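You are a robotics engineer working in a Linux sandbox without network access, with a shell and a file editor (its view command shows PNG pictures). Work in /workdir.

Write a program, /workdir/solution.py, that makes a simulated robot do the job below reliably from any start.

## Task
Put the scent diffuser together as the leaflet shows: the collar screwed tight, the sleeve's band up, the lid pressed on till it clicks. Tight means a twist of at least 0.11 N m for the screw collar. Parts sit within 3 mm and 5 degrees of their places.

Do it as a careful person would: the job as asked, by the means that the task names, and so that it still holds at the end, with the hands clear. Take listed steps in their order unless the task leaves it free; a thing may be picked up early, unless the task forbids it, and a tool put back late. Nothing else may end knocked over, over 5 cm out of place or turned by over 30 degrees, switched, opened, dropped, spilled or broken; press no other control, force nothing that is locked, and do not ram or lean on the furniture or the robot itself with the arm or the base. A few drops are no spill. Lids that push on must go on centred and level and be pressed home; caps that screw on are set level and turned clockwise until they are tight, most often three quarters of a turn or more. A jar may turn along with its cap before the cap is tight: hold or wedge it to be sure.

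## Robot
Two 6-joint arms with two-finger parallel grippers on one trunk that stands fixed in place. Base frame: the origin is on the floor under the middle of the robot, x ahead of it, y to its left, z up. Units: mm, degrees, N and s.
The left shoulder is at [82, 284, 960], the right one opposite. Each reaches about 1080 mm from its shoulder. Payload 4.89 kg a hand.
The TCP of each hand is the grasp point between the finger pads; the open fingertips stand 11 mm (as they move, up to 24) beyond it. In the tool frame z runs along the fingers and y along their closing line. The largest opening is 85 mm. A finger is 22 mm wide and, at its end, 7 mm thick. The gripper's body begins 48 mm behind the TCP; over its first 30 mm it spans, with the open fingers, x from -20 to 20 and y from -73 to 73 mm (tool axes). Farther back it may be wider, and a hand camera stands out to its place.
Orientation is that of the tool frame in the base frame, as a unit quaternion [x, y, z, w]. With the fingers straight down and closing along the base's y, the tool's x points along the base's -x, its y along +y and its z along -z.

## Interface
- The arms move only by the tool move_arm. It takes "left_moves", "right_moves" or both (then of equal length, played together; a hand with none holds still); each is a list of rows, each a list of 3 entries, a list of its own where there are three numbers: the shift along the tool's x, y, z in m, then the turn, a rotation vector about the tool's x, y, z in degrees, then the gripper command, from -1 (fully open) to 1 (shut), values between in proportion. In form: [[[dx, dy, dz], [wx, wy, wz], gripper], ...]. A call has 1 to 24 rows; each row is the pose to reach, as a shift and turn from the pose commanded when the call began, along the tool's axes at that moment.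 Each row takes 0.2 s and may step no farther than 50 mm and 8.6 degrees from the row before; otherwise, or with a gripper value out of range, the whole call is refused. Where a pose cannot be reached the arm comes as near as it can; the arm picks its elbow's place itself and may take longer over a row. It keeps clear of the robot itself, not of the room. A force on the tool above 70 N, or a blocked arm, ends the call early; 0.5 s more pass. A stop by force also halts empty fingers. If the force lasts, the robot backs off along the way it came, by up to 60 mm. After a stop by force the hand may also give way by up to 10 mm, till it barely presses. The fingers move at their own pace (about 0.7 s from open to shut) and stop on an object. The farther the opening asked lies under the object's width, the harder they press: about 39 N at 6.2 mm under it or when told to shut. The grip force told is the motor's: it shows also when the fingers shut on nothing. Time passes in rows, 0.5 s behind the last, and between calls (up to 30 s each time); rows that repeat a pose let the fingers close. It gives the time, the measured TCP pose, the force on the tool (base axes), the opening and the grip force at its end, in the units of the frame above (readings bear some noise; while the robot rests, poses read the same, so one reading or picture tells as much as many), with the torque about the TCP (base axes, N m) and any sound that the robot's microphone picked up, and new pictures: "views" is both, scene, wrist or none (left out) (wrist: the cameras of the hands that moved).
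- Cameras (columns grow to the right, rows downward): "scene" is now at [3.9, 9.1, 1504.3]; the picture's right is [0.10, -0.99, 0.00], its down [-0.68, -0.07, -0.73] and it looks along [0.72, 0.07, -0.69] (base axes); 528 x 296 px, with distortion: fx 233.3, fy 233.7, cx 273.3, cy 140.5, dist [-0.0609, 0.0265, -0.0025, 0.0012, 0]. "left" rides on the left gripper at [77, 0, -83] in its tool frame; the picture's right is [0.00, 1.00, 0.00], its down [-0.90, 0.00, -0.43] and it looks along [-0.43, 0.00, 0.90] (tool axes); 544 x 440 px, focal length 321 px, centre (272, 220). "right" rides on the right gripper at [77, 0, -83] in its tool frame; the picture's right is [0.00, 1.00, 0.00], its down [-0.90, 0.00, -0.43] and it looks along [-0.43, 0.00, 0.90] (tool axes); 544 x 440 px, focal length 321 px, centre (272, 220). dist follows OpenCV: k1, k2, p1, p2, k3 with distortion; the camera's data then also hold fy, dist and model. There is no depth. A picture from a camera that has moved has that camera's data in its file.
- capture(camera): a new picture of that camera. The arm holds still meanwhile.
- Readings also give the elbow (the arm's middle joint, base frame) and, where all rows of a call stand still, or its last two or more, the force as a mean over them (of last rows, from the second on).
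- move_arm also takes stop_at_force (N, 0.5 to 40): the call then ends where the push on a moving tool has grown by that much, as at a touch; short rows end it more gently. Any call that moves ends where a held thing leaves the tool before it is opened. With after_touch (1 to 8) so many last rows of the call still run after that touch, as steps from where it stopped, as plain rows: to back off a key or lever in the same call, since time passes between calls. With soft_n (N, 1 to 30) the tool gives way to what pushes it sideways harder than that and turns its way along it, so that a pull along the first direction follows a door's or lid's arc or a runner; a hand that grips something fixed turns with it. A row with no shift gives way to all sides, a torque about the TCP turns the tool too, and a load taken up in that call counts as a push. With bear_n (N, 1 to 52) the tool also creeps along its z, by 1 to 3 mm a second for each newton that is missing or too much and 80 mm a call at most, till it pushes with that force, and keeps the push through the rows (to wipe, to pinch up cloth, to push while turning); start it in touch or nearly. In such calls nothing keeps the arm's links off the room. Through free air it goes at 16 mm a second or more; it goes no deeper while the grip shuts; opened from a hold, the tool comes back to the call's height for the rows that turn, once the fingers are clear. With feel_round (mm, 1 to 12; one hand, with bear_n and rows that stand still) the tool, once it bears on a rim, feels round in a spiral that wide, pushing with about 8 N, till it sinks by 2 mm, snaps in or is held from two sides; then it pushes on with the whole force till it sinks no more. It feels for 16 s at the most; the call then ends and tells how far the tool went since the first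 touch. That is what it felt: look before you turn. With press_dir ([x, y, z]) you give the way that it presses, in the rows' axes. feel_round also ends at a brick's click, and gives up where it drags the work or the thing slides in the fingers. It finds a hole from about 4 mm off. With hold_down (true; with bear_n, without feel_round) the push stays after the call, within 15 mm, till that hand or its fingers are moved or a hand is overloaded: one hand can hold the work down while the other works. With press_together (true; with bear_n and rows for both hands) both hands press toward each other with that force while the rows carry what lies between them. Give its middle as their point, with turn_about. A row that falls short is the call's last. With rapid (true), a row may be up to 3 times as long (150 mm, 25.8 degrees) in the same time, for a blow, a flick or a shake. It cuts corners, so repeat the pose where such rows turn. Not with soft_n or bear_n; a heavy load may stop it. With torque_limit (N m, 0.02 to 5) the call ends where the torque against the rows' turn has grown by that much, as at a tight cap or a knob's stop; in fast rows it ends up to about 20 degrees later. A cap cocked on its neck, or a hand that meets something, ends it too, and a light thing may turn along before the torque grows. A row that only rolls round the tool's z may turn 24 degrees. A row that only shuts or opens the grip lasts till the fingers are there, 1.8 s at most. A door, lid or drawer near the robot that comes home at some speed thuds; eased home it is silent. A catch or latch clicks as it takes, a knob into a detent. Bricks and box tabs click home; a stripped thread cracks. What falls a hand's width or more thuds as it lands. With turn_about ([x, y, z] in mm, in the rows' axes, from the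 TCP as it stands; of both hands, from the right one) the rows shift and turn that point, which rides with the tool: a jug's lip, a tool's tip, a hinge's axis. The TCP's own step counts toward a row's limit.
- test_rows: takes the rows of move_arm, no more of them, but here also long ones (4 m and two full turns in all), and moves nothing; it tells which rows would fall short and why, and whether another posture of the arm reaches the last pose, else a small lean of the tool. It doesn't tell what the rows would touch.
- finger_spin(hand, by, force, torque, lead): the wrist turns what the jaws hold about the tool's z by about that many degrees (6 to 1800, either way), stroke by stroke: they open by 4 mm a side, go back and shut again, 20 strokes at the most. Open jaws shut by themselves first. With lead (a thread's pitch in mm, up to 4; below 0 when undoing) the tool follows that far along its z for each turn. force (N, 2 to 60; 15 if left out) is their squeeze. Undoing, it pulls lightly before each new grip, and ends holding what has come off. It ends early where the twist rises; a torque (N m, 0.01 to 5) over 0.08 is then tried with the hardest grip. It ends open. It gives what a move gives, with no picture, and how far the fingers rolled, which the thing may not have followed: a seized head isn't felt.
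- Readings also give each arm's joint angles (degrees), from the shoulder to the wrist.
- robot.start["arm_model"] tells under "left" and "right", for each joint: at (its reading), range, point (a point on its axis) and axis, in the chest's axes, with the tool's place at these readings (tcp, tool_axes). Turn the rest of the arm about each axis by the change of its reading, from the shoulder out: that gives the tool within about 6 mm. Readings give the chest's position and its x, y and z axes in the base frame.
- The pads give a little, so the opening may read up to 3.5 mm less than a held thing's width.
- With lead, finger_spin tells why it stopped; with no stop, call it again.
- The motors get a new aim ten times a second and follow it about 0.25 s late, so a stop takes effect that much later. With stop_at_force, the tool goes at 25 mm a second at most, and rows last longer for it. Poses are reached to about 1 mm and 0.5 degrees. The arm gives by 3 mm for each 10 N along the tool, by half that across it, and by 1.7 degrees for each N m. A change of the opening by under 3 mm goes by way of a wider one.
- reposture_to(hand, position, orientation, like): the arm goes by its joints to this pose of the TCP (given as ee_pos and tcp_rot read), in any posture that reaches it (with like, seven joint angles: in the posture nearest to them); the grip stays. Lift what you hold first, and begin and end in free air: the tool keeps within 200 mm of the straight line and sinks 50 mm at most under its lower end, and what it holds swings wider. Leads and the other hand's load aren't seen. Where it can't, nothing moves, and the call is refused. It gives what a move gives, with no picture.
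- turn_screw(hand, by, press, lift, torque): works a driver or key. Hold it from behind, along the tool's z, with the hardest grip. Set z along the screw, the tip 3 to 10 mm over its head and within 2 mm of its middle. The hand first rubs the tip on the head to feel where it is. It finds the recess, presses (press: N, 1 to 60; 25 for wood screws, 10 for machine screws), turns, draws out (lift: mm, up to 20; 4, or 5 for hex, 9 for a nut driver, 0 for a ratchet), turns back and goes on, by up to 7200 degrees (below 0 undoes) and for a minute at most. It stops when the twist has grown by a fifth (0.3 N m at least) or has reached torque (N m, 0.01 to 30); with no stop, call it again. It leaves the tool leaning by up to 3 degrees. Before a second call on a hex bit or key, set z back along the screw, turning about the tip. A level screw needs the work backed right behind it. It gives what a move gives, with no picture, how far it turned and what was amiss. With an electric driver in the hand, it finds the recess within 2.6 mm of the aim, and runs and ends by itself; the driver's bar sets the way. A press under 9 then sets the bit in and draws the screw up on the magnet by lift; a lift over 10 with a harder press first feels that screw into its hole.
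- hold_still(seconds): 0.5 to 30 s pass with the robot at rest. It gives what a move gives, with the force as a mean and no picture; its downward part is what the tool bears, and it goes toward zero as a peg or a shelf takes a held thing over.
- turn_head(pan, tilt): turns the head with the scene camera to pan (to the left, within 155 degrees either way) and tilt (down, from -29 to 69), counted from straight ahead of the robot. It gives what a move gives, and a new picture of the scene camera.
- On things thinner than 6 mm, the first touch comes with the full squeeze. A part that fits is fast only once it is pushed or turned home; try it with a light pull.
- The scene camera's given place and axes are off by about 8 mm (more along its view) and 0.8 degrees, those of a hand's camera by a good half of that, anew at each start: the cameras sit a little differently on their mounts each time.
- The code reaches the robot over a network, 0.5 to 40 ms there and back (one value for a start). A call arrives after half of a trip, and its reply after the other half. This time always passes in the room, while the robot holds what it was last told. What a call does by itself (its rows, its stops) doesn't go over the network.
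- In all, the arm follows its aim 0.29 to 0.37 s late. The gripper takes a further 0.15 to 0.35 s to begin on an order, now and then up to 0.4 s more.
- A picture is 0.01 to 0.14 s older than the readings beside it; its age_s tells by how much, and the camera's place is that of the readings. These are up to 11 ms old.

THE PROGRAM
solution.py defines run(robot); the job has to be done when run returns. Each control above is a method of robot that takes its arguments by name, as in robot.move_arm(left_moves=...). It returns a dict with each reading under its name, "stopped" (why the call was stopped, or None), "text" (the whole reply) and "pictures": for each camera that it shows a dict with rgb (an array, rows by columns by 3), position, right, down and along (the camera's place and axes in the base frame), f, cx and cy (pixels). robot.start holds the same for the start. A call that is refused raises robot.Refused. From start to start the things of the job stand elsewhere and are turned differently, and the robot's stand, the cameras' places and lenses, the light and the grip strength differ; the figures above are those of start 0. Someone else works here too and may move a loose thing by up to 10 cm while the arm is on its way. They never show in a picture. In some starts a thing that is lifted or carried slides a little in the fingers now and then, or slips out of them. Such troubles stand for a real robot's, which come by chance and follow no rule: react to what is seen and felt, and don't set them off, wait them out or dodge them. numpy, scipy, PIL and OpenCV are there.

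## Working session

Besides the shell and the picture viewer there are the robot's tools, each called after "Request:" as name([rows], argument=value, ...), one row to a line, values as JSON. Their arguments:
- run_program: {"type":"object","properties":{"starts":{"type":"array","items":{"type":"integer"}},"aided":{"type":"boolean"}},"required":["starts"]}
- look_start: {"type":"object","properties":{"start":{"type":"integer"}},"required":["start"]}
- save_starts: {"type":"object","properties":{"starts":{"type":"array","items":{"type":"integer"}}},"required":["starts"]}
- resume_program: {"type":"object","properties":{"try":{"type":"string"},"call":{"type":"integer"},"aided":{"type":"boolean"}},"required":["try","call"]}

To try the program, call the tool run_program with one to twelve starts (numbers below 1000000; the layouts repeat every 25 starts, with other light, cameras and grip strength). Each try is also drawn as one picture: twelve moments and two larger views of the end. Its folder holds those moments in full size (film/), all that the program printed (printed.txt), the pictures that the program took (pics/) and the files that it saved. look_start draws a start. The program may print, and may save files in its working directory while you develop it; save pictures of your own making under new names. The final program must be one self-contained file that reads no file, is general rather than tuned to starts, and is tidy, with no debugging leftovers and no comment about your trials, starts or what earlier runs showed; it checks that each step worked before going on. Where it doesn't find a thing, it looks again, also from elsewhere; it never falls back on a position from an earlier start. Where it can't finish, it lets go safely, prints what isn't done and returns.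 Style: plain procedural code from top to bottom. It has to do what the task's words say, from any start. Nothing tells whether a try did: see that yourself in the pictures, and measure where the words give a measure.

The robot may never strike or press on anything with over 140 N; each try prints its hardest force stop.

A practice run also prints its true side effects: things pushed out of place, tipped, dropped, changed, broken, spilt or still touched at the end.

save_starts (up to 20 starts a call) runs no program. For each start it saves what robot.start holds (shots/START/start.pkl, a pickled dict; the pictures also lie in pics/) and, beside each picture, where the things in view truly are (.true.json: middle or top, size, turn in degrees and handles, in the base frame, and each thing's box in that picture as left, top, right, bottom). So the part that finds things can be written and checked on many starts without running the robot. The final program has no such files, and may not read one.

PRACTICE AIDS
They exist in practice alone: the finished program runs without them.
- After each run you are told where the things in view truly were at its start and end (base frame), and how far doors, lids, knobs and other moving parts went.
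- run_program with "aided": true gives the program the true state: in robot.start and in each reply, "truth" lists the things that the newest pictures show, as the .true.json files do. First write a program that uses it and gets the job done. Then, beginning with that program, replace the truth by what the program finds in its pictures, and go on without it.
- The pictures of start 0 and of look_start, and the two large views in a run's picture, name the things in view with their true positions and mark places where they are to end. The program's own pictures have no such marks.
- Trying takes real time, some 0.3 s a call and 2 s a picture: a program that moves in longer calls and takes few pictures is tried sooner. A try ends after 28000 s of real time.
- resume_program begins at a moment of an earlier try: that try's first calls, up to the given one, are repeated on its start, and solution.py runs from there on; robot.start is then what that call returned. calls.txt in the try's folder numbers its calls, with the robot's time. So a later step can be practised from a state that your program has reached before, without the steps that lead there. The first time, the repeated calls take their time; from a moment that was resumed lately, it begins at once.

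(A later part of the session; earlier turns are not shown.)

```bash
cd /workdir && cat src/a_shapes.py src/b_vision.py
```

```text
"""Puts the scent diffuser together: flask, nozzle, collar, sleeve and lid, in that order.

Lengths are in mm and angles in degrees. A pose is a 4 x 4 matrix in the base frame. A part's own
frame lies in the middle of its foot, with z along its axis. `job` holds all that is known so far.
"""
from itertools import combinations, product
from types import SimpleNamespace

import cv2
import numpy as np
from scipy.optimize import least_squares
from scipy.spatial.transform import Rotation

SIDE = {'left': 1, 'right': -1}
OTHER = {'left': 'right', 'right': 'left'}
UP = np.array([0.0, 0.0, 1.0])
SHOULDER = {'left': np.array([60, 286]), 'right': np.array([60, -286])}  # seen from above

# Each thing as pieces: form, half width, bottom, top, colour. A piece without a colour is a hollow.
SHAPES = {
    'base': [('round', 51.7, 0, 37.5, 'wood'), ('round', 29.2, 29.5, 38, None), ('square', 16.7, 10, 30, None)],
    'block': [('square', 24.8, 0, 50, 'wood'), ('round', 3, 5, 51, None)],
    'flask': [('round', 8.9, 51, 66, 'red'), ('square', 15.7, 44, 51, 'red'), ('square', 15.7, 25, 44, 'white'),
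              ('square', 15.7, 0, 25, 'glass'), ('round', 4.4, 5, 67, None)],
    'nozzle': [('round', 1.85, 0, 43, 'white'), ('round', 8.5, 43, 45, 'white'), ('round', 5.9, 45, 70, 'white')],
    'collar': [('round', 13.7, 0, 15, 'brass'), ('round', 6.1, 0, 16, None), ('round', 9.5, -1, 12, None)],
    'sleeve': [('round', 28, 0, 78.5, 'white'), ('round', 28, 78.5, 86.2, 'teal'), ('round', 28, 86.2, 95, 'white'),
               ('round', 24.8, -1, 96, None)],
    'lid': [('round', 24.6, 0, 7, 'wood'), ('round', 27.6, 7, 19, 'wood'), ('round', 7, 19, 29, 'wood')],
}
# The rims that show as edges in a picture: form, half width, height.
RIMS = {
    'base': [('round', 51.9, 1), ('round', 51.5, 37.3), ('round', 29, 36.8), ('round', 29.2, 29.9),
             ('square', 16.6, 29.4), ('square', 16.7, 10.5)],
    'block': [('square', 24.8, 0.7), ('square', 24.9, 50)],
    'flask': [('square', 15.6, 0.8), ('square', 15.9, 51), ('round', 8.9, 51.5), ('round', 8.9, 66),
              ('round', 4.6, 66)],
    'nozzle': [('round', 1.8, 0.5), ('round', 8.5, 43.2), ('round', 8.4, 45.2), ('round', 6, 45.2),
               ('round', 4.7, 70), ('round', 1, 70.2)],
    'collar': [('round', 13.9, 0.6), ('round', 9.5, 0), ('round', 13.6, 15), ('round', 6.1, 15)],
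    'sleeve': [('round', 27.8, 0), ('round', 25, 0), ('round', 28, 78.5), ('round', 28, 86.2), ('round', 28, 95),
               ('round', 24.8, 94.8)],
    'lid': [('round', 24.6, 0), ('round', 27.7, 6.8), ('round', 27.6, 18.7), ('round', 11.9, 21.3), ('round', 7, 29),
            ('round', 2.7, 29.4)],
}
BODY = {'flask': 51, 'collar': 15, 'sleeve': 95}  # the length of those bodies that look much alike either way round
LABEL = 12.6, 25, 46.4  # half width, bottom and top of the label on each face of the flask

ORDER = ['flask', 'nozzle', 'collar', 'sleeve', 'lid']
WIDTH = {'flask': 32, 'nozzle': 12, 'collar': 27.5, 'sleeve': 55.7, 'lid': 55}  # where the fingers hold it
FINGER_FLOOR = {'flask': 31, 'nozzle': 48, 'collar': 2.5, 'sleeve': 52, 'lid': 9}  # the fingers stay above this
SEAT = {'flask': 10, 'nozzle': 33, 'collar': 73, 'sleeve': 30, 'lid': 119}  # its foot over the base's, when set on
HOME = {**SEAT, 'collar': 67, 'lid': 118}  # the same, when screwed or pressed home
MOUTH = {'flask': 20, 'nozzle': 43, 'collar': 18, 'sleeve': 8, 'lid': 6}  # how far over its seat the fit begins
RISE = {'flask': 24, 'nozzle': 24, 'collar': 24, 'sleeve': 52, 'lid': 24}  # room under it while it is carried


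class Setback(Exception):
    """A step did not work out and has to be begun again."""


# ---------------------------------------------------------------- geometry

def pose_of(position=(0, 0, 0), rotation=np.eye(3)):
    pose = np.eye(4)
    pose[:3, :3], pose[:3, 3] = rotation, position
    return pose


def turn(axes, *angles):
    return Rotation.from_euler(axes, angles if len(angles) > 1 else angles[0], degrees=True).as_matrix()


def nudge(step):
    """The pose that is three shifts and a rotation vector away from the origin."""
    return pose_of(step[:3], Rotation.from_rotvec(step[3:], degrees=True).as_matrix())


def step_of(pose):
    return np.r_[pose[:3, 3], Rotation.from_matrix(pose[:3, :3]).as_rotvec(degrees=True)]


def shifted(poses, shift):
    poses = np.array(poses)
    poses[..., :3, 3] += shift
    return poses


def outward(pose, points):
    return np.asarray(points) @ pose[:3, :3].T + pose[:3, 3]


def inward(pose, points):
    return (np.asarray(points) - pose[:3, 3]) @ pose[:3, :3]


def unit(vectors):
    return vectors / (np.linalg.norm(vectors, axis=-1, keepdims=True) + 1e-9)


def lean(pose):
    return np.degrees(np.arccos(np.clip(pose[2, 2], -1, 1)))


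def lies(pose):
    return 8 < lean(pose) < 172


def bearing(vector):
    return np.degrees(np.arctan2(vector[1], vector[0]))


def wrapped(angle, period=360):
    return (angle + period / 2) % period - period / 2


def scene(job, **assumed):
    """The poses of all things whose places are known or assumed. Mounted parts go along with the base."""
    things = {**job.things, **assumed}
    mounted = {name: things['base'] @ place for name, place in job.mounted.items() if 'base' in things}
    return {**mounted, **things}


def without(things, *names):
    return {name: pose for name, pose in things.items() if name not in names}


def seat_of(job, name, heights=SEAT):
    return shifted(job.things['base'], UP * heights[name])


def height_of(name):
    return max(top for _, _, _, top, colour in SHAPES[name] if colour)


def middle_of(name, pose):
    return outward(pose, UP * height_of(name) / 2)


def spun(name, pose, angle):
    """The pose turned about the vertical through the thing's middle."""
    pivot = pose_of(middle_of(name, pose))
    return pivot @ pose_of(rotation=turn('z', angle)) @ np.linalg.inv(pivot) @ pose


def flipped(name, pose):
    """The pose with the two ends of the thing's body swapped."""
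    return pose @ pose_of(UP * BODY[name], turn('x', 180))


def distance_to(name, pose, points):
    """How far the points lie outside a thing; below zero inside it."""
    x, y, z = np.moveaxis(inward(pose, points), -1, 0)
    radial = {'round': np.hypot(x, y), 'square': np.maximum(abs(x), abs(y))}
    distance = np.inf
    for form, half, bottom, top, colour in SHAPES[name]:
        piece = np.maximum(radial[form] - half, np.maximum(bottom - z, z - top))
        distance = np.minimum(distance, piece) if colour else np.maximum(distance, -piece)
    return distance


def segment(start, end, spacing=2.5):
    count = max(2, int(np.linalg.norm(np.subtract(end, start)) / spacing))
    points = np.linspace(start, end, count + 2)[1:-1]
    return np.hstack([points, np.tile(unit(np.subtract(end, start)), (count, 1))])


def polygon(corners):
    return [segment(corners[k - 1], corners[k]) for k in range(len(corners))]


def outline(name, eye):
    """Points on a thing's edges, each with its tangent, for an eye in the thing's own frame."""
    square = np.array([[1, 1], [-1, 1], [-1, -1], [1, -1]])
    lines = []
    for form, half, z in RIMS[name]:
        if form == 'round':
            a = np.linspace(0, 2 * np.pi, int(8 + 2.5 * half), endpoint=False)
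            lines.append(np.c_[half * np.cos(a), half * np.sin(a), z + 0 * a, -np.sin(a), np.cos(a), 0 * a])
        else:
            lines += polygon(np.c_[half * square, [z] * 4])
    for form, half, bottom, top, colour in SHAPES[name]:
        graze = np.arccos(min(1, half / (np.hypot(eye[0], eye[1]) + 1e-9)))
        sides = np.radians(bearing(eye)) + np.array([graze, -graze])
        corners = half * (np.c_[np.cos(sides), np.sin(sides)] if form == 'round' else square)
        if colour and top - bottom > 3:
            lines += [segment([*corner, bottom], [*corner, top]) for corner in corners]
    if name == 'flask':
        half, bottom, top = LABEL
        label = np.array([[16, -half, bottom], [16, half, bottom], [16, half, top], [16, -half, top]])
        lines += [line for quarter in range(4) for line in polygon(label @ turn('z', 90 * quarter))]
    return np.vstack(lines)


def fingertip(gap):
    """How far the fingertips stand beyond the TCP at this opening."""
    return np.sqrt(57 ** 2 - (gap / 2 - 4.5) ** 2) - 32


def pad_outline(gap):
    """Points on those edges of the fingers' pads that a hand's camera sees, each with its tangent."""
    x, inner, outer, tip, root = 9.6, gap / 2 - 0.3, gap / 2 + 8.1, fingertip(gap) - 1.3, fingertip(gap) - 36.3
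    corners = np.array([(-x, inner, root), (-x, inner, tip), (x, inner, tip), (x, outer, tip), (x, outer, root),
                        (x, inner, root)])
    return np.vstack([segment(*corners[k:k + 2] * [1, side, 1], 1.5) for k, side in product(range(5), (1, -1))])


# ---------------------------------------------------------------- pictures

CAMERA = pose_of([77, 0, -83.3], turn('zy', 90, -25.45))  # where a hand's camera is meant to sit in the tool frame
EDGE = 0.03  # the relative change of brightness from pixel to pixel that counts as an edge


def make_view(reply, hand):
    """A hand camera's picture with all that is needed to measure in it."""
    picture = reply['pictures'][hand]
    rgb = picture['rgb'].astype(np.float32)
    tone = cv2.GaussianBlur(rgb, (0, 0), 0.6) / (cv2.GaussianBlur(rgb.mean(2), (0, 0), 8)[..., None] + 15)
    dx, dy = (cv2.Sobel(tone, cv2.CV_32F, a, 1 - a, scale=1 / 8) for a in (1, 0))
    slopes = np.dstack([(dx * dx).mean(2), 2 * (dx * dy).mean(2), (dy * dy).mean(2)])
    return SimpleNamespace(hand=hand, f=picture['f'], centre=np.array([picture['cx'], picture['cy']]),
                           rgb=picture['rgb'], tone=tone, slopes=cv2.GaussianBlur(slopes, (0, 0), 0.8),
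                           tool=tool_pose(reply, hand), gap=reply[hand + '_finger_gap'], load=None)


def tool_pose(reply, hand):
    return pose_of(reply[hand + '_ee_pos'], Rotation.from_quat(reply[hand + '_tcp_rot']).as_matrix())


def camera_of(job, view):
    return view.tool @ CAMERA @ job.mount[view.hand]


def project(job, view, points):
    seen = inward(camera_of(job, view), points)
    return seen[..., :2] / np.maximum(seen[..., 2:], 1) * view.f + view.centre


def rays(view, camera, pixels):
    return unit(np.insert((pixels - view.centre) / view.f, 2, 1, axis=-1) @ camera[:3, :3].T)


def sample(image, pixels):
    """The image's values between its pixels; zero outside it."""
    shape = pixels.shape[:-1] + image.shape[2:]
    if not pixels.size:
        return np.zeros(shape)
    where = pixels.reshape(len(pixels), -1, 2).astype(np.float32)
    return cv2.remap(image, where, None, cv2.INTER_LINEAR).reshape(shape)


def clear_of_fingers(job, view, with_load=True):
    """One where the picture shows the room and zero where it shows the gripper or its load."""
    half, tip = view.gap / 2, fingertip(view.gap)
    pad = [(11, half, tip), (11, half + 7, tip), (11, half, tip - 38), (11, half + 14, tip - 38)]
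    link = [(12, half, tip - 38), (12, half + 16, tip - 34), (16, 14, -85), (16, 73, -85), (16, half + 33, -52)]
    hulls = [np.vstack([np.multiply(piece, (1, side, 1)), np.multiply(piece, (-1, side, 1))])
             for piece, side in product((pad, link), (1, -1))]
    mask = np.ones(view.rgb.shape[:2], np.float32)
    for corners in hulls + ([view.load] if with_load and view.load is not None else []):
        pixels = project(job, view, outward(view.tool, corners))
        cv2.fillConvexPoly(mask, cv2.convexHull(pixels.astype(np.int32)), 0)
    return cv2.erode(mask, np.ones((5, 5)), borderValue=0)


# ---------------------------------------------------------------- fitting shapes to edges

def edge_normals(job, view, points, tangents):
    along = project(job, view, points + tangents) - project(job, view, points)
    return unit(along[:, ::-1] * [-1, 1])


def visible_edges(job, view, name, pose):
    """The edge points of a thing that this view shows, and the edges' normals in the picture."""
    eye = camera_of(job, view)[:3, 3]
    edges = outline(name, inward(pose, eye))
    points, tangents = outward(pose, edges[:, :3]), edges[:, 3:] @ pose[:3, :3].T
    shown = sample(clear_of_fingers(job, view, name != job.held), project(job, view, points)) > 0.99
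    sight = points[:, None] + unit(eye - points)[:, None] * np.arange(2, 130, 1.6)[:, None]
    for other, where in scene(job, **{name: pose}).items():
        if np.linalg.norm((where - pose)[:3, 3]) < 200:
            shown[shown] = distance_to(other, where, sight[shown]).min(1, initial=1) > -0.4
    return points[shown], edge_normals(job, view, points[shown], tangents[shown])


def edge_strength(job, view, points, normals):
    """From zero to one: how clear an edge the picture has at these points, across these normals."""
    slopes = sample(view.slopes, project(job, view, points))
    nx, ny = normals.T
    across = slopes[..., 0] * nx * nx + slopes[..., 1] * nx * ny + slopes[..., 2] * ny * ny
    contrast = np.maximum(2 * across - slopes[..., 0] - slopes[..., 2], 0)
    return contrast / (contrast + EDGE ** 2)


def edge_offsets(job, view, points, normals, reach):
    """How far along its normal the picture's edge lies from each point, and how much that counts."""
    steps = np.arange(-reach - 1, reach + 1.01, 0.5)
    profile = sample(view.tone, project(job, view, points)[:, None] + normals[:, None] * steps[:, None])
    slope = np.sqrt(((profile[:, 2:] - profile[:, :-2]) ** 2).mean(2))
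    before, here, after = slope[:, :-2], slope[:, 1:-1], slope[:, 2:]
    peaks = here * (here > before) * (here >= after) * np.exp(-(steps[2:-2] / reach) ** 2)
    best = np.arange(len(points)), peaks.argmax(1)
    between = 0.25 * (before - after)[best] / np.minimum((before + after - 2 * here)[best], -1e-6)
    weight = (peaks[best] > 0) * here[best] ** 2 / (here[best] ** 2 + 0.06 ** 2)
    return steps[2:-2][best[1]] + np.clip(between, -0.5, 0.5), weight


def edge_equations(job, view, name, pose, pivot, reach):
    """Weighted linear equations for a nudge of the thing about the pivot and of the camera on its mount."""
    points, normals = visible_edges(job, view, name, pose)
    offsets, weight = edge_offsets(job, view, points, normals, reach)
    camera = camera_of(job, view)
    seen = inward(camera, points)
    pull = view.f / seen[:, 2:] * np.c_[normals, -(normals * seen[:, :2]).sum(1) / seen[:, 2]]
    pull_there = pull @ camera[:3, :3].T @ pivot[:3, :3]
    rows = np.c_[pull_there, np.radians(np.cross(inward(pivot, points), pull_there)),
                 -pull, -np.radians(np.cross(seen, pull)), offsets]
    return rows * np.sqrt(weight / (1 + (3 * offsets / reach) ** 2))[:, None]


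def refine(job, views, name, pose, freedom, axes=np.eye(3)):
    """Draws a pose onto the pictures' edges; freedom tells how far it may shift and turn about the axes."""
    total, stiffness = np.zeros(6), np.diag(np.maximum(freedom, 1e-3) ** -2.0)
    for reach in (3, 2.5, 2, 1.5, 1.5):
        pivot = pose_of(middle_of(name, pose), axes)
        rows = np.vstack([edge_equations(job, view, name, pose, pivot, reach) for view in views])
        step = np.linalg.solve(rows[:, :6].T @ rows[:, :6] + stiffness, rows[:, :6].T @ rows[:, 12] - stiffness @ total)
        total += step
        pose = pivot @ nudge(step) @ np.linalg.inv(pivot) @ pose
    return pose


def best_nudge(job, views, name, pose, choices, axes=np.eye(3)):
    """Tries all combinations of the choices for the six ways to move and gives the pose that fits best."""
    steps = np.array(list(product(*choices)), float)
    turns = Rotation.from_rotvec(steps[:, 3:], degrees=True).as_matrix()
    pivot = pose_of(middle_of(name, pose), axes)
    score = np.zeros(len(steps))
    for view in views:
        points, normals = visible_edges(job, view, name, pose)
        moved = inward(pivot, points) @ turns.transpose(0, 2, 1) + steps[:, None, :3]
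        score += edge_strength(job, view, outward(pivot, moved), normals).sum(1)
    return pivot @ nudge(steps[score.argmax()]) @ np.linalg.inv(pivot) @ pose


def support(job, views, name, pose):
    """The share of a thing's edges that the pictures bear out."""
    found = np.concatenate([edge_strength(job, view, *visible_edges(job, view, name, pose)) for view in views])
    return found.sum() / (len(found) + 10)


# ---------------------------------------------------------------- calibrating the hands' cameras

def feature_pairs(views):
    """Spots that two pictures have in common, for every pair of pictures."""
    sift = cv2.SIFT_create(contrastThreshold=0.01, enable_precise_upscale=True)
    spots = [sift.detectAndCompute(cv2.cvtColor(view.rgb, cv2.COLOR_RGB2GRAY), None) for view in views]
    pairs = []
    for (a, (keys_a, marks_a)), (b, (keys_b, marks_b)) in combinations(zip(views, spots), 2):
        if min(len(keys_a), len(keys_b)) < 5 or np.linalg.norm(((a.tool - b.tool) @ CAMERA)[:3, 3]) < 30:
            continue
        at_a, at_b = cv2.KeyPoint_convert(keys_a), cv2.KeyPoint_convert(keys_b)
        possible = abs(ray_miss(np.eye(4), a, b, at_a[:, None], at_b[None])) < 9
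        nearest = cv2.BFMatcher().knnMatch(marks_a, marks_b, k=2, mask=possible.astype(np.uint8), compactResult=True)
        both = np.array([(at_a[two[0].queryIdx], at_b[two[0].trainIdx]) for two in nearest if len(two) == 2
                         and two[0].distance < min(0.65 * two[1].distance, 250) and keys_a[two[0].queryIdx].size < 8])
        if len(both) >= 3:
            pairs.append((a, b, *both[np.linalg.norm(both[:, 0] - both[:, 1], axis=1) > 4].transpose(1, 0, 2)))
    return pairs


def ray_miss(mount, a, b, pixels_a, pixels_b):
    """By how many pixels the rays to a spot in two views miss each other."""
    first, second = a.tool @ CAMERA @ mount, b.tool @ CAMERA @ mount
    baseline = unit((second - first)[:3, 3])
    ray_a, ray_b = rays(a, first, pixels_a), rays(b, second, pixels_b)
    across_a, across_b = np.cross(baseline, ray_a), np.cross(baseline, ray_b)
    return a.f * (across_a * ray_b).sum(-1) / np.sqrt((across_a ** 2).sum(-1) + (across_b ** 2).sum(-1))


def calibrate(job, hand, views):
    """Finds how a hand's camera really sits, from its view of the fingers and the spots common to its pictures."""
    pairs, pads = feature_pairs(views), pad_outline(views[0].gap)
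    blend = {key: np.mean([vars(view)[key] for view in views], 0) for key in ('tone', 'slopes')}
    fingers = SimpleNamespace(**{**vars(views[0]), **blend, 'tool': np.eye(4)})
    job.mount[hand], points = np.eye(4), pads[:, :3]
    normals = edge_normals(job, fingers, points, pads[:, 3:])
    shifts = np.array(list(product(range(-12, 13), range(-12, 13), range(-20, 21))))
    likeness = edge_strength(job, fingers, points - (shifts @ CAMERA[:3, :3].T)[:, None], normals).mean(1)
    spread, step = np.array([4, 4, 6, 0.4, 0.4, 0.4]), np.r_[shifts[likeness.argmax()], 0, 0, 0]

    def misses(step, scale):
        job.mount[hand] = nudge(step)
        pad_misses = ((project(job, fingers, points) - found) * normals).sum(1) * np.sqrt(weight)
        raw = np.concatenate([ray_miss(job.mount[hand], *pair) for pair in pairs] + 3 * [pad_misses])
        return np.r_[np.arctan(raw / scale) * scale / 0.6, step / spread]

    job.mount[hand] = nudge(step)
    for scale in (3, 1.5, 0.7):
        offsets, weight = edge_offsets(job, fingers, points, normals, max(scale, 2))
        found = project(job, fingers, points) + normals * offsets[:, None]
        fit = least_squares(misses, step, x_scale=spread, args=(scale,))
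        step, job.mount[hand] = fit.x, nudge(fit.x)
    job.mount_weight[hand] = fit.jac.T @ fit.jac / 4 + np.diag(spread ** -2.0)


def calibrate_on_parts(job, hand, views):
    """Fits a camera's mount and the places of the standing things to its pictures, all together."""
    things = job.things
    size = 6 * len(things) + 6
    drift = np.zeros(size)
    prior = np.diag(np.tile([0.01, 0.01, 0.01, 1e6, 1e6, 0.01], len(things) + 1))
    prior[-6:, -6:] = job.mount_weight[hand]
    for reach in (5, 4, 3, 2, 1.5, 1.5):
        normal, target = prior.copy(), -prior @ drift
        pivots = [pose_of(middle_of(name, pose)) for name, pose in things.items()]
        for (k, name), view in product(enumerate(things), views):
            rows = edge_equations(job, view, name, things[name], pivots[k], reach)
            columns = np.r_[6 * k:6 * k + 6, size - 6:size]
            normal[np.ix_(columns, columns)] += rows[:, :12].T @ rows[:, :12]
            target[columns] += rows[:, :12].T @ rows[:, 12]
        steps = np.linalg.solve(normal, target)
        drift += steps
        for name, pivot, step in zip(things, pivots, steps.reshape(-1, 6)):
            things[name] = pivot @ nudge(step) @ np.linalg.inv(pivot) @ things[name]
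        job.mount[hand] = job.mount[hand] @ nudge(steps[-6:])
```

```bash
cd /workdir && cat src/c_find.py src/e_look.py
```

```text
# ---------------------------------------------------------------- finding things

# Colours as ranges of log(red / green), log(green / blue), their difference and log(brightness),
# each counted from the table's own.
COLOURS = {
    'table': [(-0.045, 0.045), (-0.06, 0.06), (-1, 1), (-1.0, 0.5)],
    'wood': [(0.055, 0.24), (0.02, 0.38), (-0.16, 0.07), (-1.3, 0.5)],
    'red': [(0.0, 1.5), (-0.3, 0.6), (0.08, 1.5), (-3, -0.25)],
    'brass': [(-0.15, 0.3), (0.15, 1.5), (-1.5, -0.19), (-1.6, 1.5)],
    'white': [(-0.24, -0.03), (-0.3, -0.035), (-0.12, 0.15), (-1.0, 1.5)],
}
# The leans at which each thing can rest on the table.
LEANS = {'base': [0], 'block': [0], 'flask': [0, 90], 'nozzle': [0, 96], 'collar': [0, 180, 90],
         'sleeve': [0, 180, 90], 'lid': [0, 180, 155, 90]}
PLAIN = ['base', 'block', 'sleeve', 'lid']  # large things that can have the table's colour in some light
NOZZLE_IN_BLOCK = 7  # height of the nozzle's foot over the table
SURE = 0.56  # the share of its edges that must show for a thing to count as seen
WORKPLACE = np.array([780, 0])  # the middle of the ground that both hands reach from above
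CELL, CELLS, LEVELS = 4, 240, 40  # the grid around it in which things are sought
GRID = WORKPLACE + CELL * (np.dstack(np.meshgrid(range(CELLS), range(CELLS))) - CELLS // 2)


def tints(view):
    logs = np.log(cv2.GaussianBlur(view.rgb.astype(np.float32), (0, 0), 1) + 8)
    red, blue = logs[..., 0] - logs[..., 1], logs[..., 1] - logs[..., 2]
    return np.dstack([red, blue, red - blue, logs.mean(2)])


def grid_to_picture(job, view, height):
    """The homography that takes the cells of the grid, at this height, into the picture."""
    lens = np.array([[view.f, 0, view.centre[0]], [0, view.f, view.centre[1]], [0, 0, 1]])
    matrix = lens @ np.linalg.inv(camera_of(job, view))[:3]
    return np.c_[matrix[:, :2] * CELL, matrix @ [*GRID[0, 0], height, 1]]


def from_above(job, view, image, height):
    """An image laid onto the grid as if all that it shows lay at this height."""
    plane = grid_to_picture(job, view, height)
    ahead = plane[2, 0] * np.arange(CELLS) + plane[2, 1] * np.arange(CELLS)[:, None] + plane[2, 2] > 1
    laid = cv2.warpPerspective(image, plane, (CELLS, CELLS), flags=cv2.INTER_LINEAR | cv2.WARP_INVERSE_MAP)
    return ahead[..., None] * np.atleast_3d(laid)


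def table_tint(job, views):
    """The table's colour for each cell of the grid: the commonest warm one nearby, followed as the light changes."""
    laid = np.array([from_above(job, view, tints(view) * clear_of_fingers(job, view)[..., None], job.table)
                     for view in views])
    lit = laid[..., 3] > 3.6
    cells, weights = laid[lit], (lit * np.exp(-(np.linalg.norm(GRID - WORKPLACE, axis=2) / 170) ** 2))[lit]
    red, blue = cells[:, 0], cells[:, 1]
    weights *= red + blue > np.percentile(red + blue, 25) + 0.08
    counts, reds, blues = np.histogram2d(red, blue, 80, [(-0.3, 0.5)] * 2, weights=weights)
    i, j = np.unravel_index(cv2.GaussianBlur(counts, (0, 0), 2).argmax(), counts.shape)
    tint = np.median(cells[np.hypot(red - reds[i], blue - blues[j]) < 0.05], 0)
    for _ in range(8):
        alike = (abs(laid - tint) < [0.03, 0.04, 0.04, 0.35]).all(3, keepdims=True).astype(np.float32)
        total, count = (cv2.GaussianBlur(image.sum(0), (0, 0), 50 / CELL) for image in (laid * alike, alike))
        tint = (total + 0.01 * tint) / (count[..., None] + 0.01)
    return tint


def colour_mask(job, view, colour):
    low, high = np.transpose(COLOURS[colour])
    tint = tints(view) - cv2.warpPerspective(job.tint[view.hand], grid_to_picture(job, view, job.table),
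                                             view.rgb.shape[1::-1], borderMode=cv2.BORDER_REPLICATE)
    return ((tint > low) & (tint < high)).all(2).astype(np.float32)


def table_height(job, views):
    """The height at which the grain of the table lies alike in all views."""
    grains = []
    for view in views:
        grain = cv2.GaussianBlur(view.tone.mean(2), (0, 0), 1.2) - cv2.GaussianBlur(view.tone.mean(2), (0, 0), 4)
        bare = cv2.erode(colour_mask(job, view, 'table') * clear_of_fingers(job, view), np.ones((3, 3)))
        grains.append(np.clip(grain, -0.02, 0.02) * bare)
    heights, likeness = job.table + np.arange(-130, 130, 2), []
    for height in heights:
        laid = np.array([from_above(job, view, grain, height) for view, grain in zip(views, grains)])
        likeness.append((laid.sum(0) ** 2).sum() / ((laid ** 2).sum() + 1e-9))
    if max(likeness) < 1.9:
        raise Setback('the pictures of the table do not agree')
    return heights[np.argmax(likeness)]


def votes(job, views, masks, levels):
    """For each cell of the grid: how many views show it within their masks, and how many show it at all."""
    counts = np.zeros((levels, CELLS, CELLS, 2), np.float32)
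    for view, mask in zip(views, masks):
        clear = clear_of_fingers(job, view)
        image = np.dstack([mask * clear, clear])
        for level in range(levels):
            counts[level] += from_above(job, view, image, job.table + level * CELL)
    return counts[..., 0], counts[..., 1]


def table_mask(job, view):
    """The largest patch of the picture that has the table's colour and is not crossed by edges."""
    plain = colour_mask(job, view, 'table') * (view.slopes[..., 0] + view.slopes[..., 2] < EDGE ** 2)
    _, patches = cv2.connectedComponents(cv2.morphologyEx(plain, cv2.MORPH_OPEN, np.ones((3, 3))).astype(np.uint8))
    return (patches == 1 + np.bincount(patches.ravel(), minlength=2)[1:].argmax()).astype(np.float32)


def bare_table(job, views):
    shown, seen = (counts[0] for counts in votes(job, views, [table_mask(job, view) for view in views], 1))
    return (shown > 0.9) & (shown > 0.15 * seen)


def map_table(job, views):
    """Notes for each cell how far it lies from anything that is neither bare table nor a known thing."""
    bare = bare_table(job, views)
    points = np.dstack([GRID, np.full((CELLS, CELLS), job.table + 3)])
    for name, pose in job.things.items():
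        bare |= distance_to(name, pose, points) < 22
    bare = cv2.morphologyEx(bare.astype(np.uint8), cv2.MORPH_CLOSE, np.ones((7, 7)))
    job.room = CELL * cv2.distanceTransform(bare, cv2.DIST_L2, 5)


def room_at(job, points):
    i, j = np.moveaxis(np.clip((points[..., :2] - GRID[0, 0]) / CELL + 0.5, 0, CELLS - 1).astype(int), -1, 0)
    return job.room[j, i]


def resting(name, tilt, heading):
    """The pose in which a thing rests at this lean with its middle over the origin."""
    pose = pose_of(rotation=turn('yz', tilt, heading))
    lowest = outward(pose, outline(name, UP)[:, :3])[:, 2].min() if tilt else -NOZZLE_IN_BLOCK * (name == 'nozzle')
    return shifted(pose, [*-middle_of(name, pose)[:2], -lowest])


def stencil(name, tilt):
    """Points within the pieces that have a thing's main colour, and points in a shell around the thing.

    Upright glass mirrors the table; it shows its colour only when it lies."""
    points = np.random.default_rng(0).uniform([-64, -64, -12], [64, 64, 108], (200000, 3))
    x, y, z = points.T
    inside, gap = False, np.inf
    for form, half, bottom, top, colour in SHAPES[name]:
        if colour and half > 3:
            beyond = np.maximum(np.hypot(x, y) - half, np.maximum(bottom - z, z - top))
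            inside |= (beyond < -1) & (colour == SHAPES[name][0][4] or colour == 'glass' and tilt > 0)
            gap = np.minimum(gap, beyond - 0.2 * half * (form == 'square'))
    return points[inside][:100], points[(gap > 5) & (gap < 11)][:180]


def colour_share(job, views, name):
    """For each cell of the grid: from zero to one, how well the views agree that it has a thing's main colour."""
    shown, seen = votes(job, views, [colour_mask(job, view, SHAPES[name][0][4]) for view in views], LEVELS)
    return (shown / (seen + 0.3)) ** 3


def vacancy(job, views, name):
    """For each cell of the grid: from zero to one, whether a thing could have its middle there."""
    ground = (bare_table(job, views) | (job.room > 0)).astype(np.float32)
    vacant = np.minimum(2 * cv2.GaussianBlur(ground, (0, 0), 45 / CELL), 1)
    for other, pose in job.things.items():
        if {name, other} != {'block', 'nozzle'}:
            reach = 55 if other == 'base' else 22
            vacant *= np.linalg.norm(GRID - middle_of(other, pose)[:2], axis=2) > reach
    return vacant * (np.linalg.norm(abs(GRID) - SHOULDER['left'], axis=2) < 1000)


def resting_poses(job, views, name, tilt):
    """Poses of a thing at rest on the table at this lean that fit the colours in the views, each with a score."""
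    share = np.pad(colour_share(job, views, name), [(0, 0), (20, 20), (20, 20)])
    poses = [resting(name, tilt, heading) for heading in (range(0, 360, 20) if tilt % 180 else [0])]
    points, spots, scores = stencil(name, tilt), GRID.reshape(-1, 2), []
    for pose in poses:
        cells = [np.rint(outward(pose, group) / CELL).astype(int) + [20, 20, 0] for group in points]
        inside, around = (np.mean([share[k, j:j + CELLS, i:i + CELLS] for i, j, k in group if k >= 0], 0)
                          for group in cells)
        scores.append((inside - around).ravel())
    scores = np.array(scores) * vacancy(job, views, name).ravel()
    found = []
    for _ in range(3):
        peak = scores.max(0)
        near = np.linalg.norm(spots - spots[peak.argmax()], axis=1) < (48 if tilt % 180 else 36)
        for pose, layer in zip(poses, scores * near):
            if layer.max() > max(0.1, peak.max() / 2):
                found.append((layer.max(), shifted(pose, [*spots[layer.argmax()], job.table])))
        scores[:, near] = -1
    return found


def scanned_poses(job, views, name):
    """The upright poses on the table that fit the edges in the views best, whatever the colours, scored zero."""
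    shifts, tiles = np.arange(-32, 32, 2), np.s_[8::16, 8::16]
    poses = [shifted(resting(name, 0, 0), [*spot, job.table])
             for spot in GRID[tiles][vacancy(job, views, name)[tiles] > 0.3]]
    poses = [best_nudge(job, views, name, pose, [shifts, shifts, [0], [0], [0], [0]]) for pose in poses]
    return [(0, pose) for pose in sorted(poses, key=lambda pose: -rated(job, views, name, pose, 0).share)[:3]]


def fit_nearby(job, views, name, pose, play):
    """The pose within this play of a thing at rest that fits the pictures best."""
    shifts = np.arange(-play, play + 0.1, 1.5)
    lying = lies(pose)
    square = any(form == 'square' for form, *_ in SHAPES[name])
    angles = (-8, 0, 8) if lying else range(-45, 45, 9) if square and play > 6 else [0]
    tried = [best_nudge(job, views, name, spun(name, pose, angle), [shifts, shifts, [0], [0], [0], [0]])
             for angle in angles]
    pose = max(tried, key=lambda one: support(job, views, name, one))
    return refine(job, views, name, pose, [5, 5, 0 if name == 'base' else 2, 3 * lying, 3 * lying, 10])


def rated(job, views, name, pose, score):
    """A pose with its colour score, the share of its edges that show and its merit from both.

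    The share is cut where the pose lies within another thing or has failed a close look before."""
    points = outward(pose, outline(name, UP)[:, :3])
    clashes = sum((distance_to(other, where, points) < -4).mean() > 0.1
                  for other, where in without(job.things, name).items())
    doubts = sum(other == name and np.linalg.norm((where - pose)[:3, 3]) < 12 and where[:3, 2] @ pose[:3, 2] > 0.9
                 for other, where in job.doubted)
    share = support(job, views, name, pose) - clashes - 0.07 * doubts
    return SimpleNamespace(pose=pose, score=score, share=share, merit=share + score / 3 + 0.02 * (lean(pose) < 5))


def special_poses(job, name):
    """Where a thing may be other than on the table: in its block, or on its seat."""
    poses = []
    if name == 'nozzle' and 'block' in job.things:
        poses.append(shifted(job.things['block'], UP * NOZZLE_IN_BLOCK))
    if name == ORDER[min(len(job.mounted), 4)] and 'base' in job.things:
        poses.append(seat_of(job, name))
    return [(0.3, pose) for pose in poses]


def search(job, views, name):
    """Where a thing is according to these views, or None. Unlikely poses are tried only while it is in doubt."""
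    fits = []

    def consider(candidates):
        fits.extend(rated(job, views, name, fit_nearby(job, views, name, pose, 9), score) for score, pose in candidates)

    def in_doubt():
        return all(fit.share < SURE + 0.1 for fit in fits)

    consider(resting_poses(job, views, name, 0) + special_poses(job, name))
    if name in PLAIN and in_doubt():
        consider(scanned_poses(job, views, name))
    for tilt in LEANS[name][1:]:
        if tilt == 180 or in_doubt():
            consider(resting_poses(job, views, name, tilt))
    for fit in sorted(fits, key=lambda fit: -fit.merit)[:3 * (name in BODY)]:
        fits.append(rated(job, views, name, fit_nearby(job, views, name, flipped(name, fit.pose), 3), fit.score))
    needed = SURE - (0.14 if name == 'block' else 0.04)  # the block's edges are faint against the table
    fits = [fit for fit in fits if fit.share > (needed if fit.score else SURE + 0.04)]
    return max(fits, key=lambda fit: fit.merit).pose if fits else None


# ---------------------------------------------------------------- looking

SEARCH_ORDER = ['base', 'sleeve', 'lid', 'block', 'flask', 'collar', 'nozzle']
OVERVIEW = [(-70, 0, 480), (-35, 22, 500), (-10, -12, 480), (15, 22, 500), (50, 0, 480)]  # heading, tilt, distance


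def aimed_at(point, heading, tilt, distance):
    """The tool pose from which the hand's camera looks at a point."""
    axes = hand_axes(heading, tilt)
    return pose_of(point - axes @ outward(CAMERA, UP * distance), axes)


def survey(job, hand, spot):
    """Pictures of the table around a spot, from several sides."""
    use(job, hand)
    views = []
    for heading, tilt, distance in OVERVIEW:
        pose = aimed_at([*spot[:2], job.table], heading * SIDE[hand], tilt, distance)
        pose[:2, 3] = np.clip(pose[:2, 3], [380, -320], [900, 320])
        while not reachable(job, hand, pose) and pose[0, 3] > 380:
            pose = shifted(pose, [-15, 0, 0])
        if reachable(job, hand, pose):
            travel(job, hand, pose)
            views.append(snapshot(job, hand))
    return views


def close_views(job, hand, point, sweep, count):
    """Pictures of a point from nearby, from headings that are spread over the sweep where the arm allows."""
    use(job, hand)
    middle = bearing(point[:2] - SHOULDER[hand])
    choices = np.array(list(product(middle + np.arange(-120, 121, 10), (0, 10, 20, 30, 40), (190, 220, 260, 310))))
    poses = np.array([aimed_at(point, *choice) for choice in choices])
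    cost = effort(job, hand, poses, 85, scene(job), back=0) + choices[:, 2] / 5
    room, height, _ = hand_clearances(job, poses, load_balls(job, hand), scene(job))
    cost[(room < 20) | (height < 110) | (poses[:, 2, 3] < point[2] + 50)] = np.inf
    if np.isinf(cost).all():
        raise Setback('the camera cannot get near enough')
    direction = np.sign(wrapped(middle - bearing(-here(job, hand)[:, 0]))) or 1
    views = []
    for heading in middle + direction * np.linspace(-sweep / 2, sweep / 2, count):
        travel(job, hand, poses[np.argmin(cost + abs(choices[:, 0] - heading))])
        views.append(snapshot(job, hand))
    return views


def measure(job, views, name, play):
    """A thing's pose as these views show it near its known place, or None if it is not there."""
    pose = fit_nearby(job, views, name, job.things[name], play)
    return pose if support(job, views, name, pose) > SURE else None


def in_sight(job, views, name):
    return sum(len(visible_edges(job, view, name, job.things[name])[0]) for view in views) > 70


def gone(job, views, name):
    """Tells whether these views look onto a thing's known place and show that it is no longer there."""
    pose = job.things[name]
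    points = outward(pose, outline(name, UP)[:, :3])
    views = [view for view in views if sample(clear_of_fingers(job, view), project(job, view, points)).mean() > 0.6]
    return in_sight(job, views, name) and support(job, views, name, fit_nearby(job, views, name, pose, 3)) < 0.42


def take_stock(job, views):
    """Follows the things that have shifted, forgets those that have left and searches for all that are missing."""
    for name in list(job.things):
        pose = measure(job, views, name, 9)
        if pose is not None:
            job.things[name] = pose
        elif gone(job, views, name):
            del job.things[name]
    for name in SEARCH_ORDER:
        if name not in [*job.things, *job.mounted]:
            pose = search(job, views, name)
            if pose is not None:
                job.things[name] = pose
    job.measured_by = None


def seek(job, name):
    """Finds a thing and the base, looking again from further places as long as one of them does not show."""
    first, second = job.active, OTHER[job.active]
    left, right = (WORKPLACE + [80, 210 * side] for side in (1, -1))
    for hand, spot in [(first, job.focus), (second, job.focus), (second, WORKPLACE), (second, left), (second, right),
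                       (first, right), (first, left), (first, WORKPLACE - [170, 0])]:
        take_stock(job, survey(job, hand, spot))
        if name in job.things and 'base' in job.things:
            return
    job.vain_searches += 1
    raise Setback(f'the {name if "base" in job.things else "base"} was not found')


def examine(job, name):
    """Looks at a fallen part from nearby and from all round, since from afar its two ends look alike."""
    supposed = job.things[name]
    job.focus = middle_of(name, supposed)
    views = close_views(job, nearest_hand(supposed), job.focus, 200, 4)
    del job.things[name]
    pose = search(job, views, name)
    if pose is None:
        job.doubted.append((name, supposed))
        raise Setback(f'the {name} is not where it was')
    job.things[name] = pose


def get_bearings(job):
    """Surveys the table with both hands, finds the things and calibrates both cameras."""
    views = {}
    for hand in SIDE:
        views[hand] = survey(job, hand, WORKPLACE + job.setbacks * np.array([15, 25 * SIDE[hand]]))
        calibrate(job, hand, views[hand])
        job.tint[hand] = table_tint(job, views[hand])
        job.table = table_height(job, views[hand])
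    job.things, job.focus = {}, WORKPLACE
    take_stock(job, views['left'] + views['right'])
    map_table(job, views['left'] + views['right'])
    if 'base' not in job.things:
        seek(job, 'base')
    for hand in ('right', 'left'):
        nearest = min(job.things, key=lambda name: np.linalg.norm(job.things[name][:2, 3] - [60, 420 * SIDE[hand]]))
        point = (2 * middle_of('base', job.things['base']) + middle_of(nearest, job.things[nearest])) / 3
        calibrate_on_parts(job, hand, views[hand] + close_views(job, hand, point, 180, 4))
        job.table = job.level[hand] = job.things['base'][2, 3]


def measure_base(job, hand):
    """Measures the base from nearby with this hand's camera. Gives the pictures, or None if they do not show it."""
    base = job.things['base']
    base[2, 3] = job.level[hand]
    top = max(HOME.get(name, 0) + height_of(name) for name in ['base', *job.mounted])
    views = close_views(job, hand, outward(base, UP * (top / 2 + 10)), 80, 2)
    pose = measure(job, views, 'base', 7.5)
    if pose is None:
        return None
    job.things['base'], job.measured_by = pose, hand
    return views


def inspect(job, hand):
    """Close pictures of the base, which is sought anew if it has left its place."""
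    for _ in range(2):
        if 'base' not in job.things:
            seek(job, 'base')
        views = measure_base(job, hand)
        if views:
            return views
        job.focus = job.things.pop('base')[:3, 3]
    raise Setback('the base cannot be measured')
```

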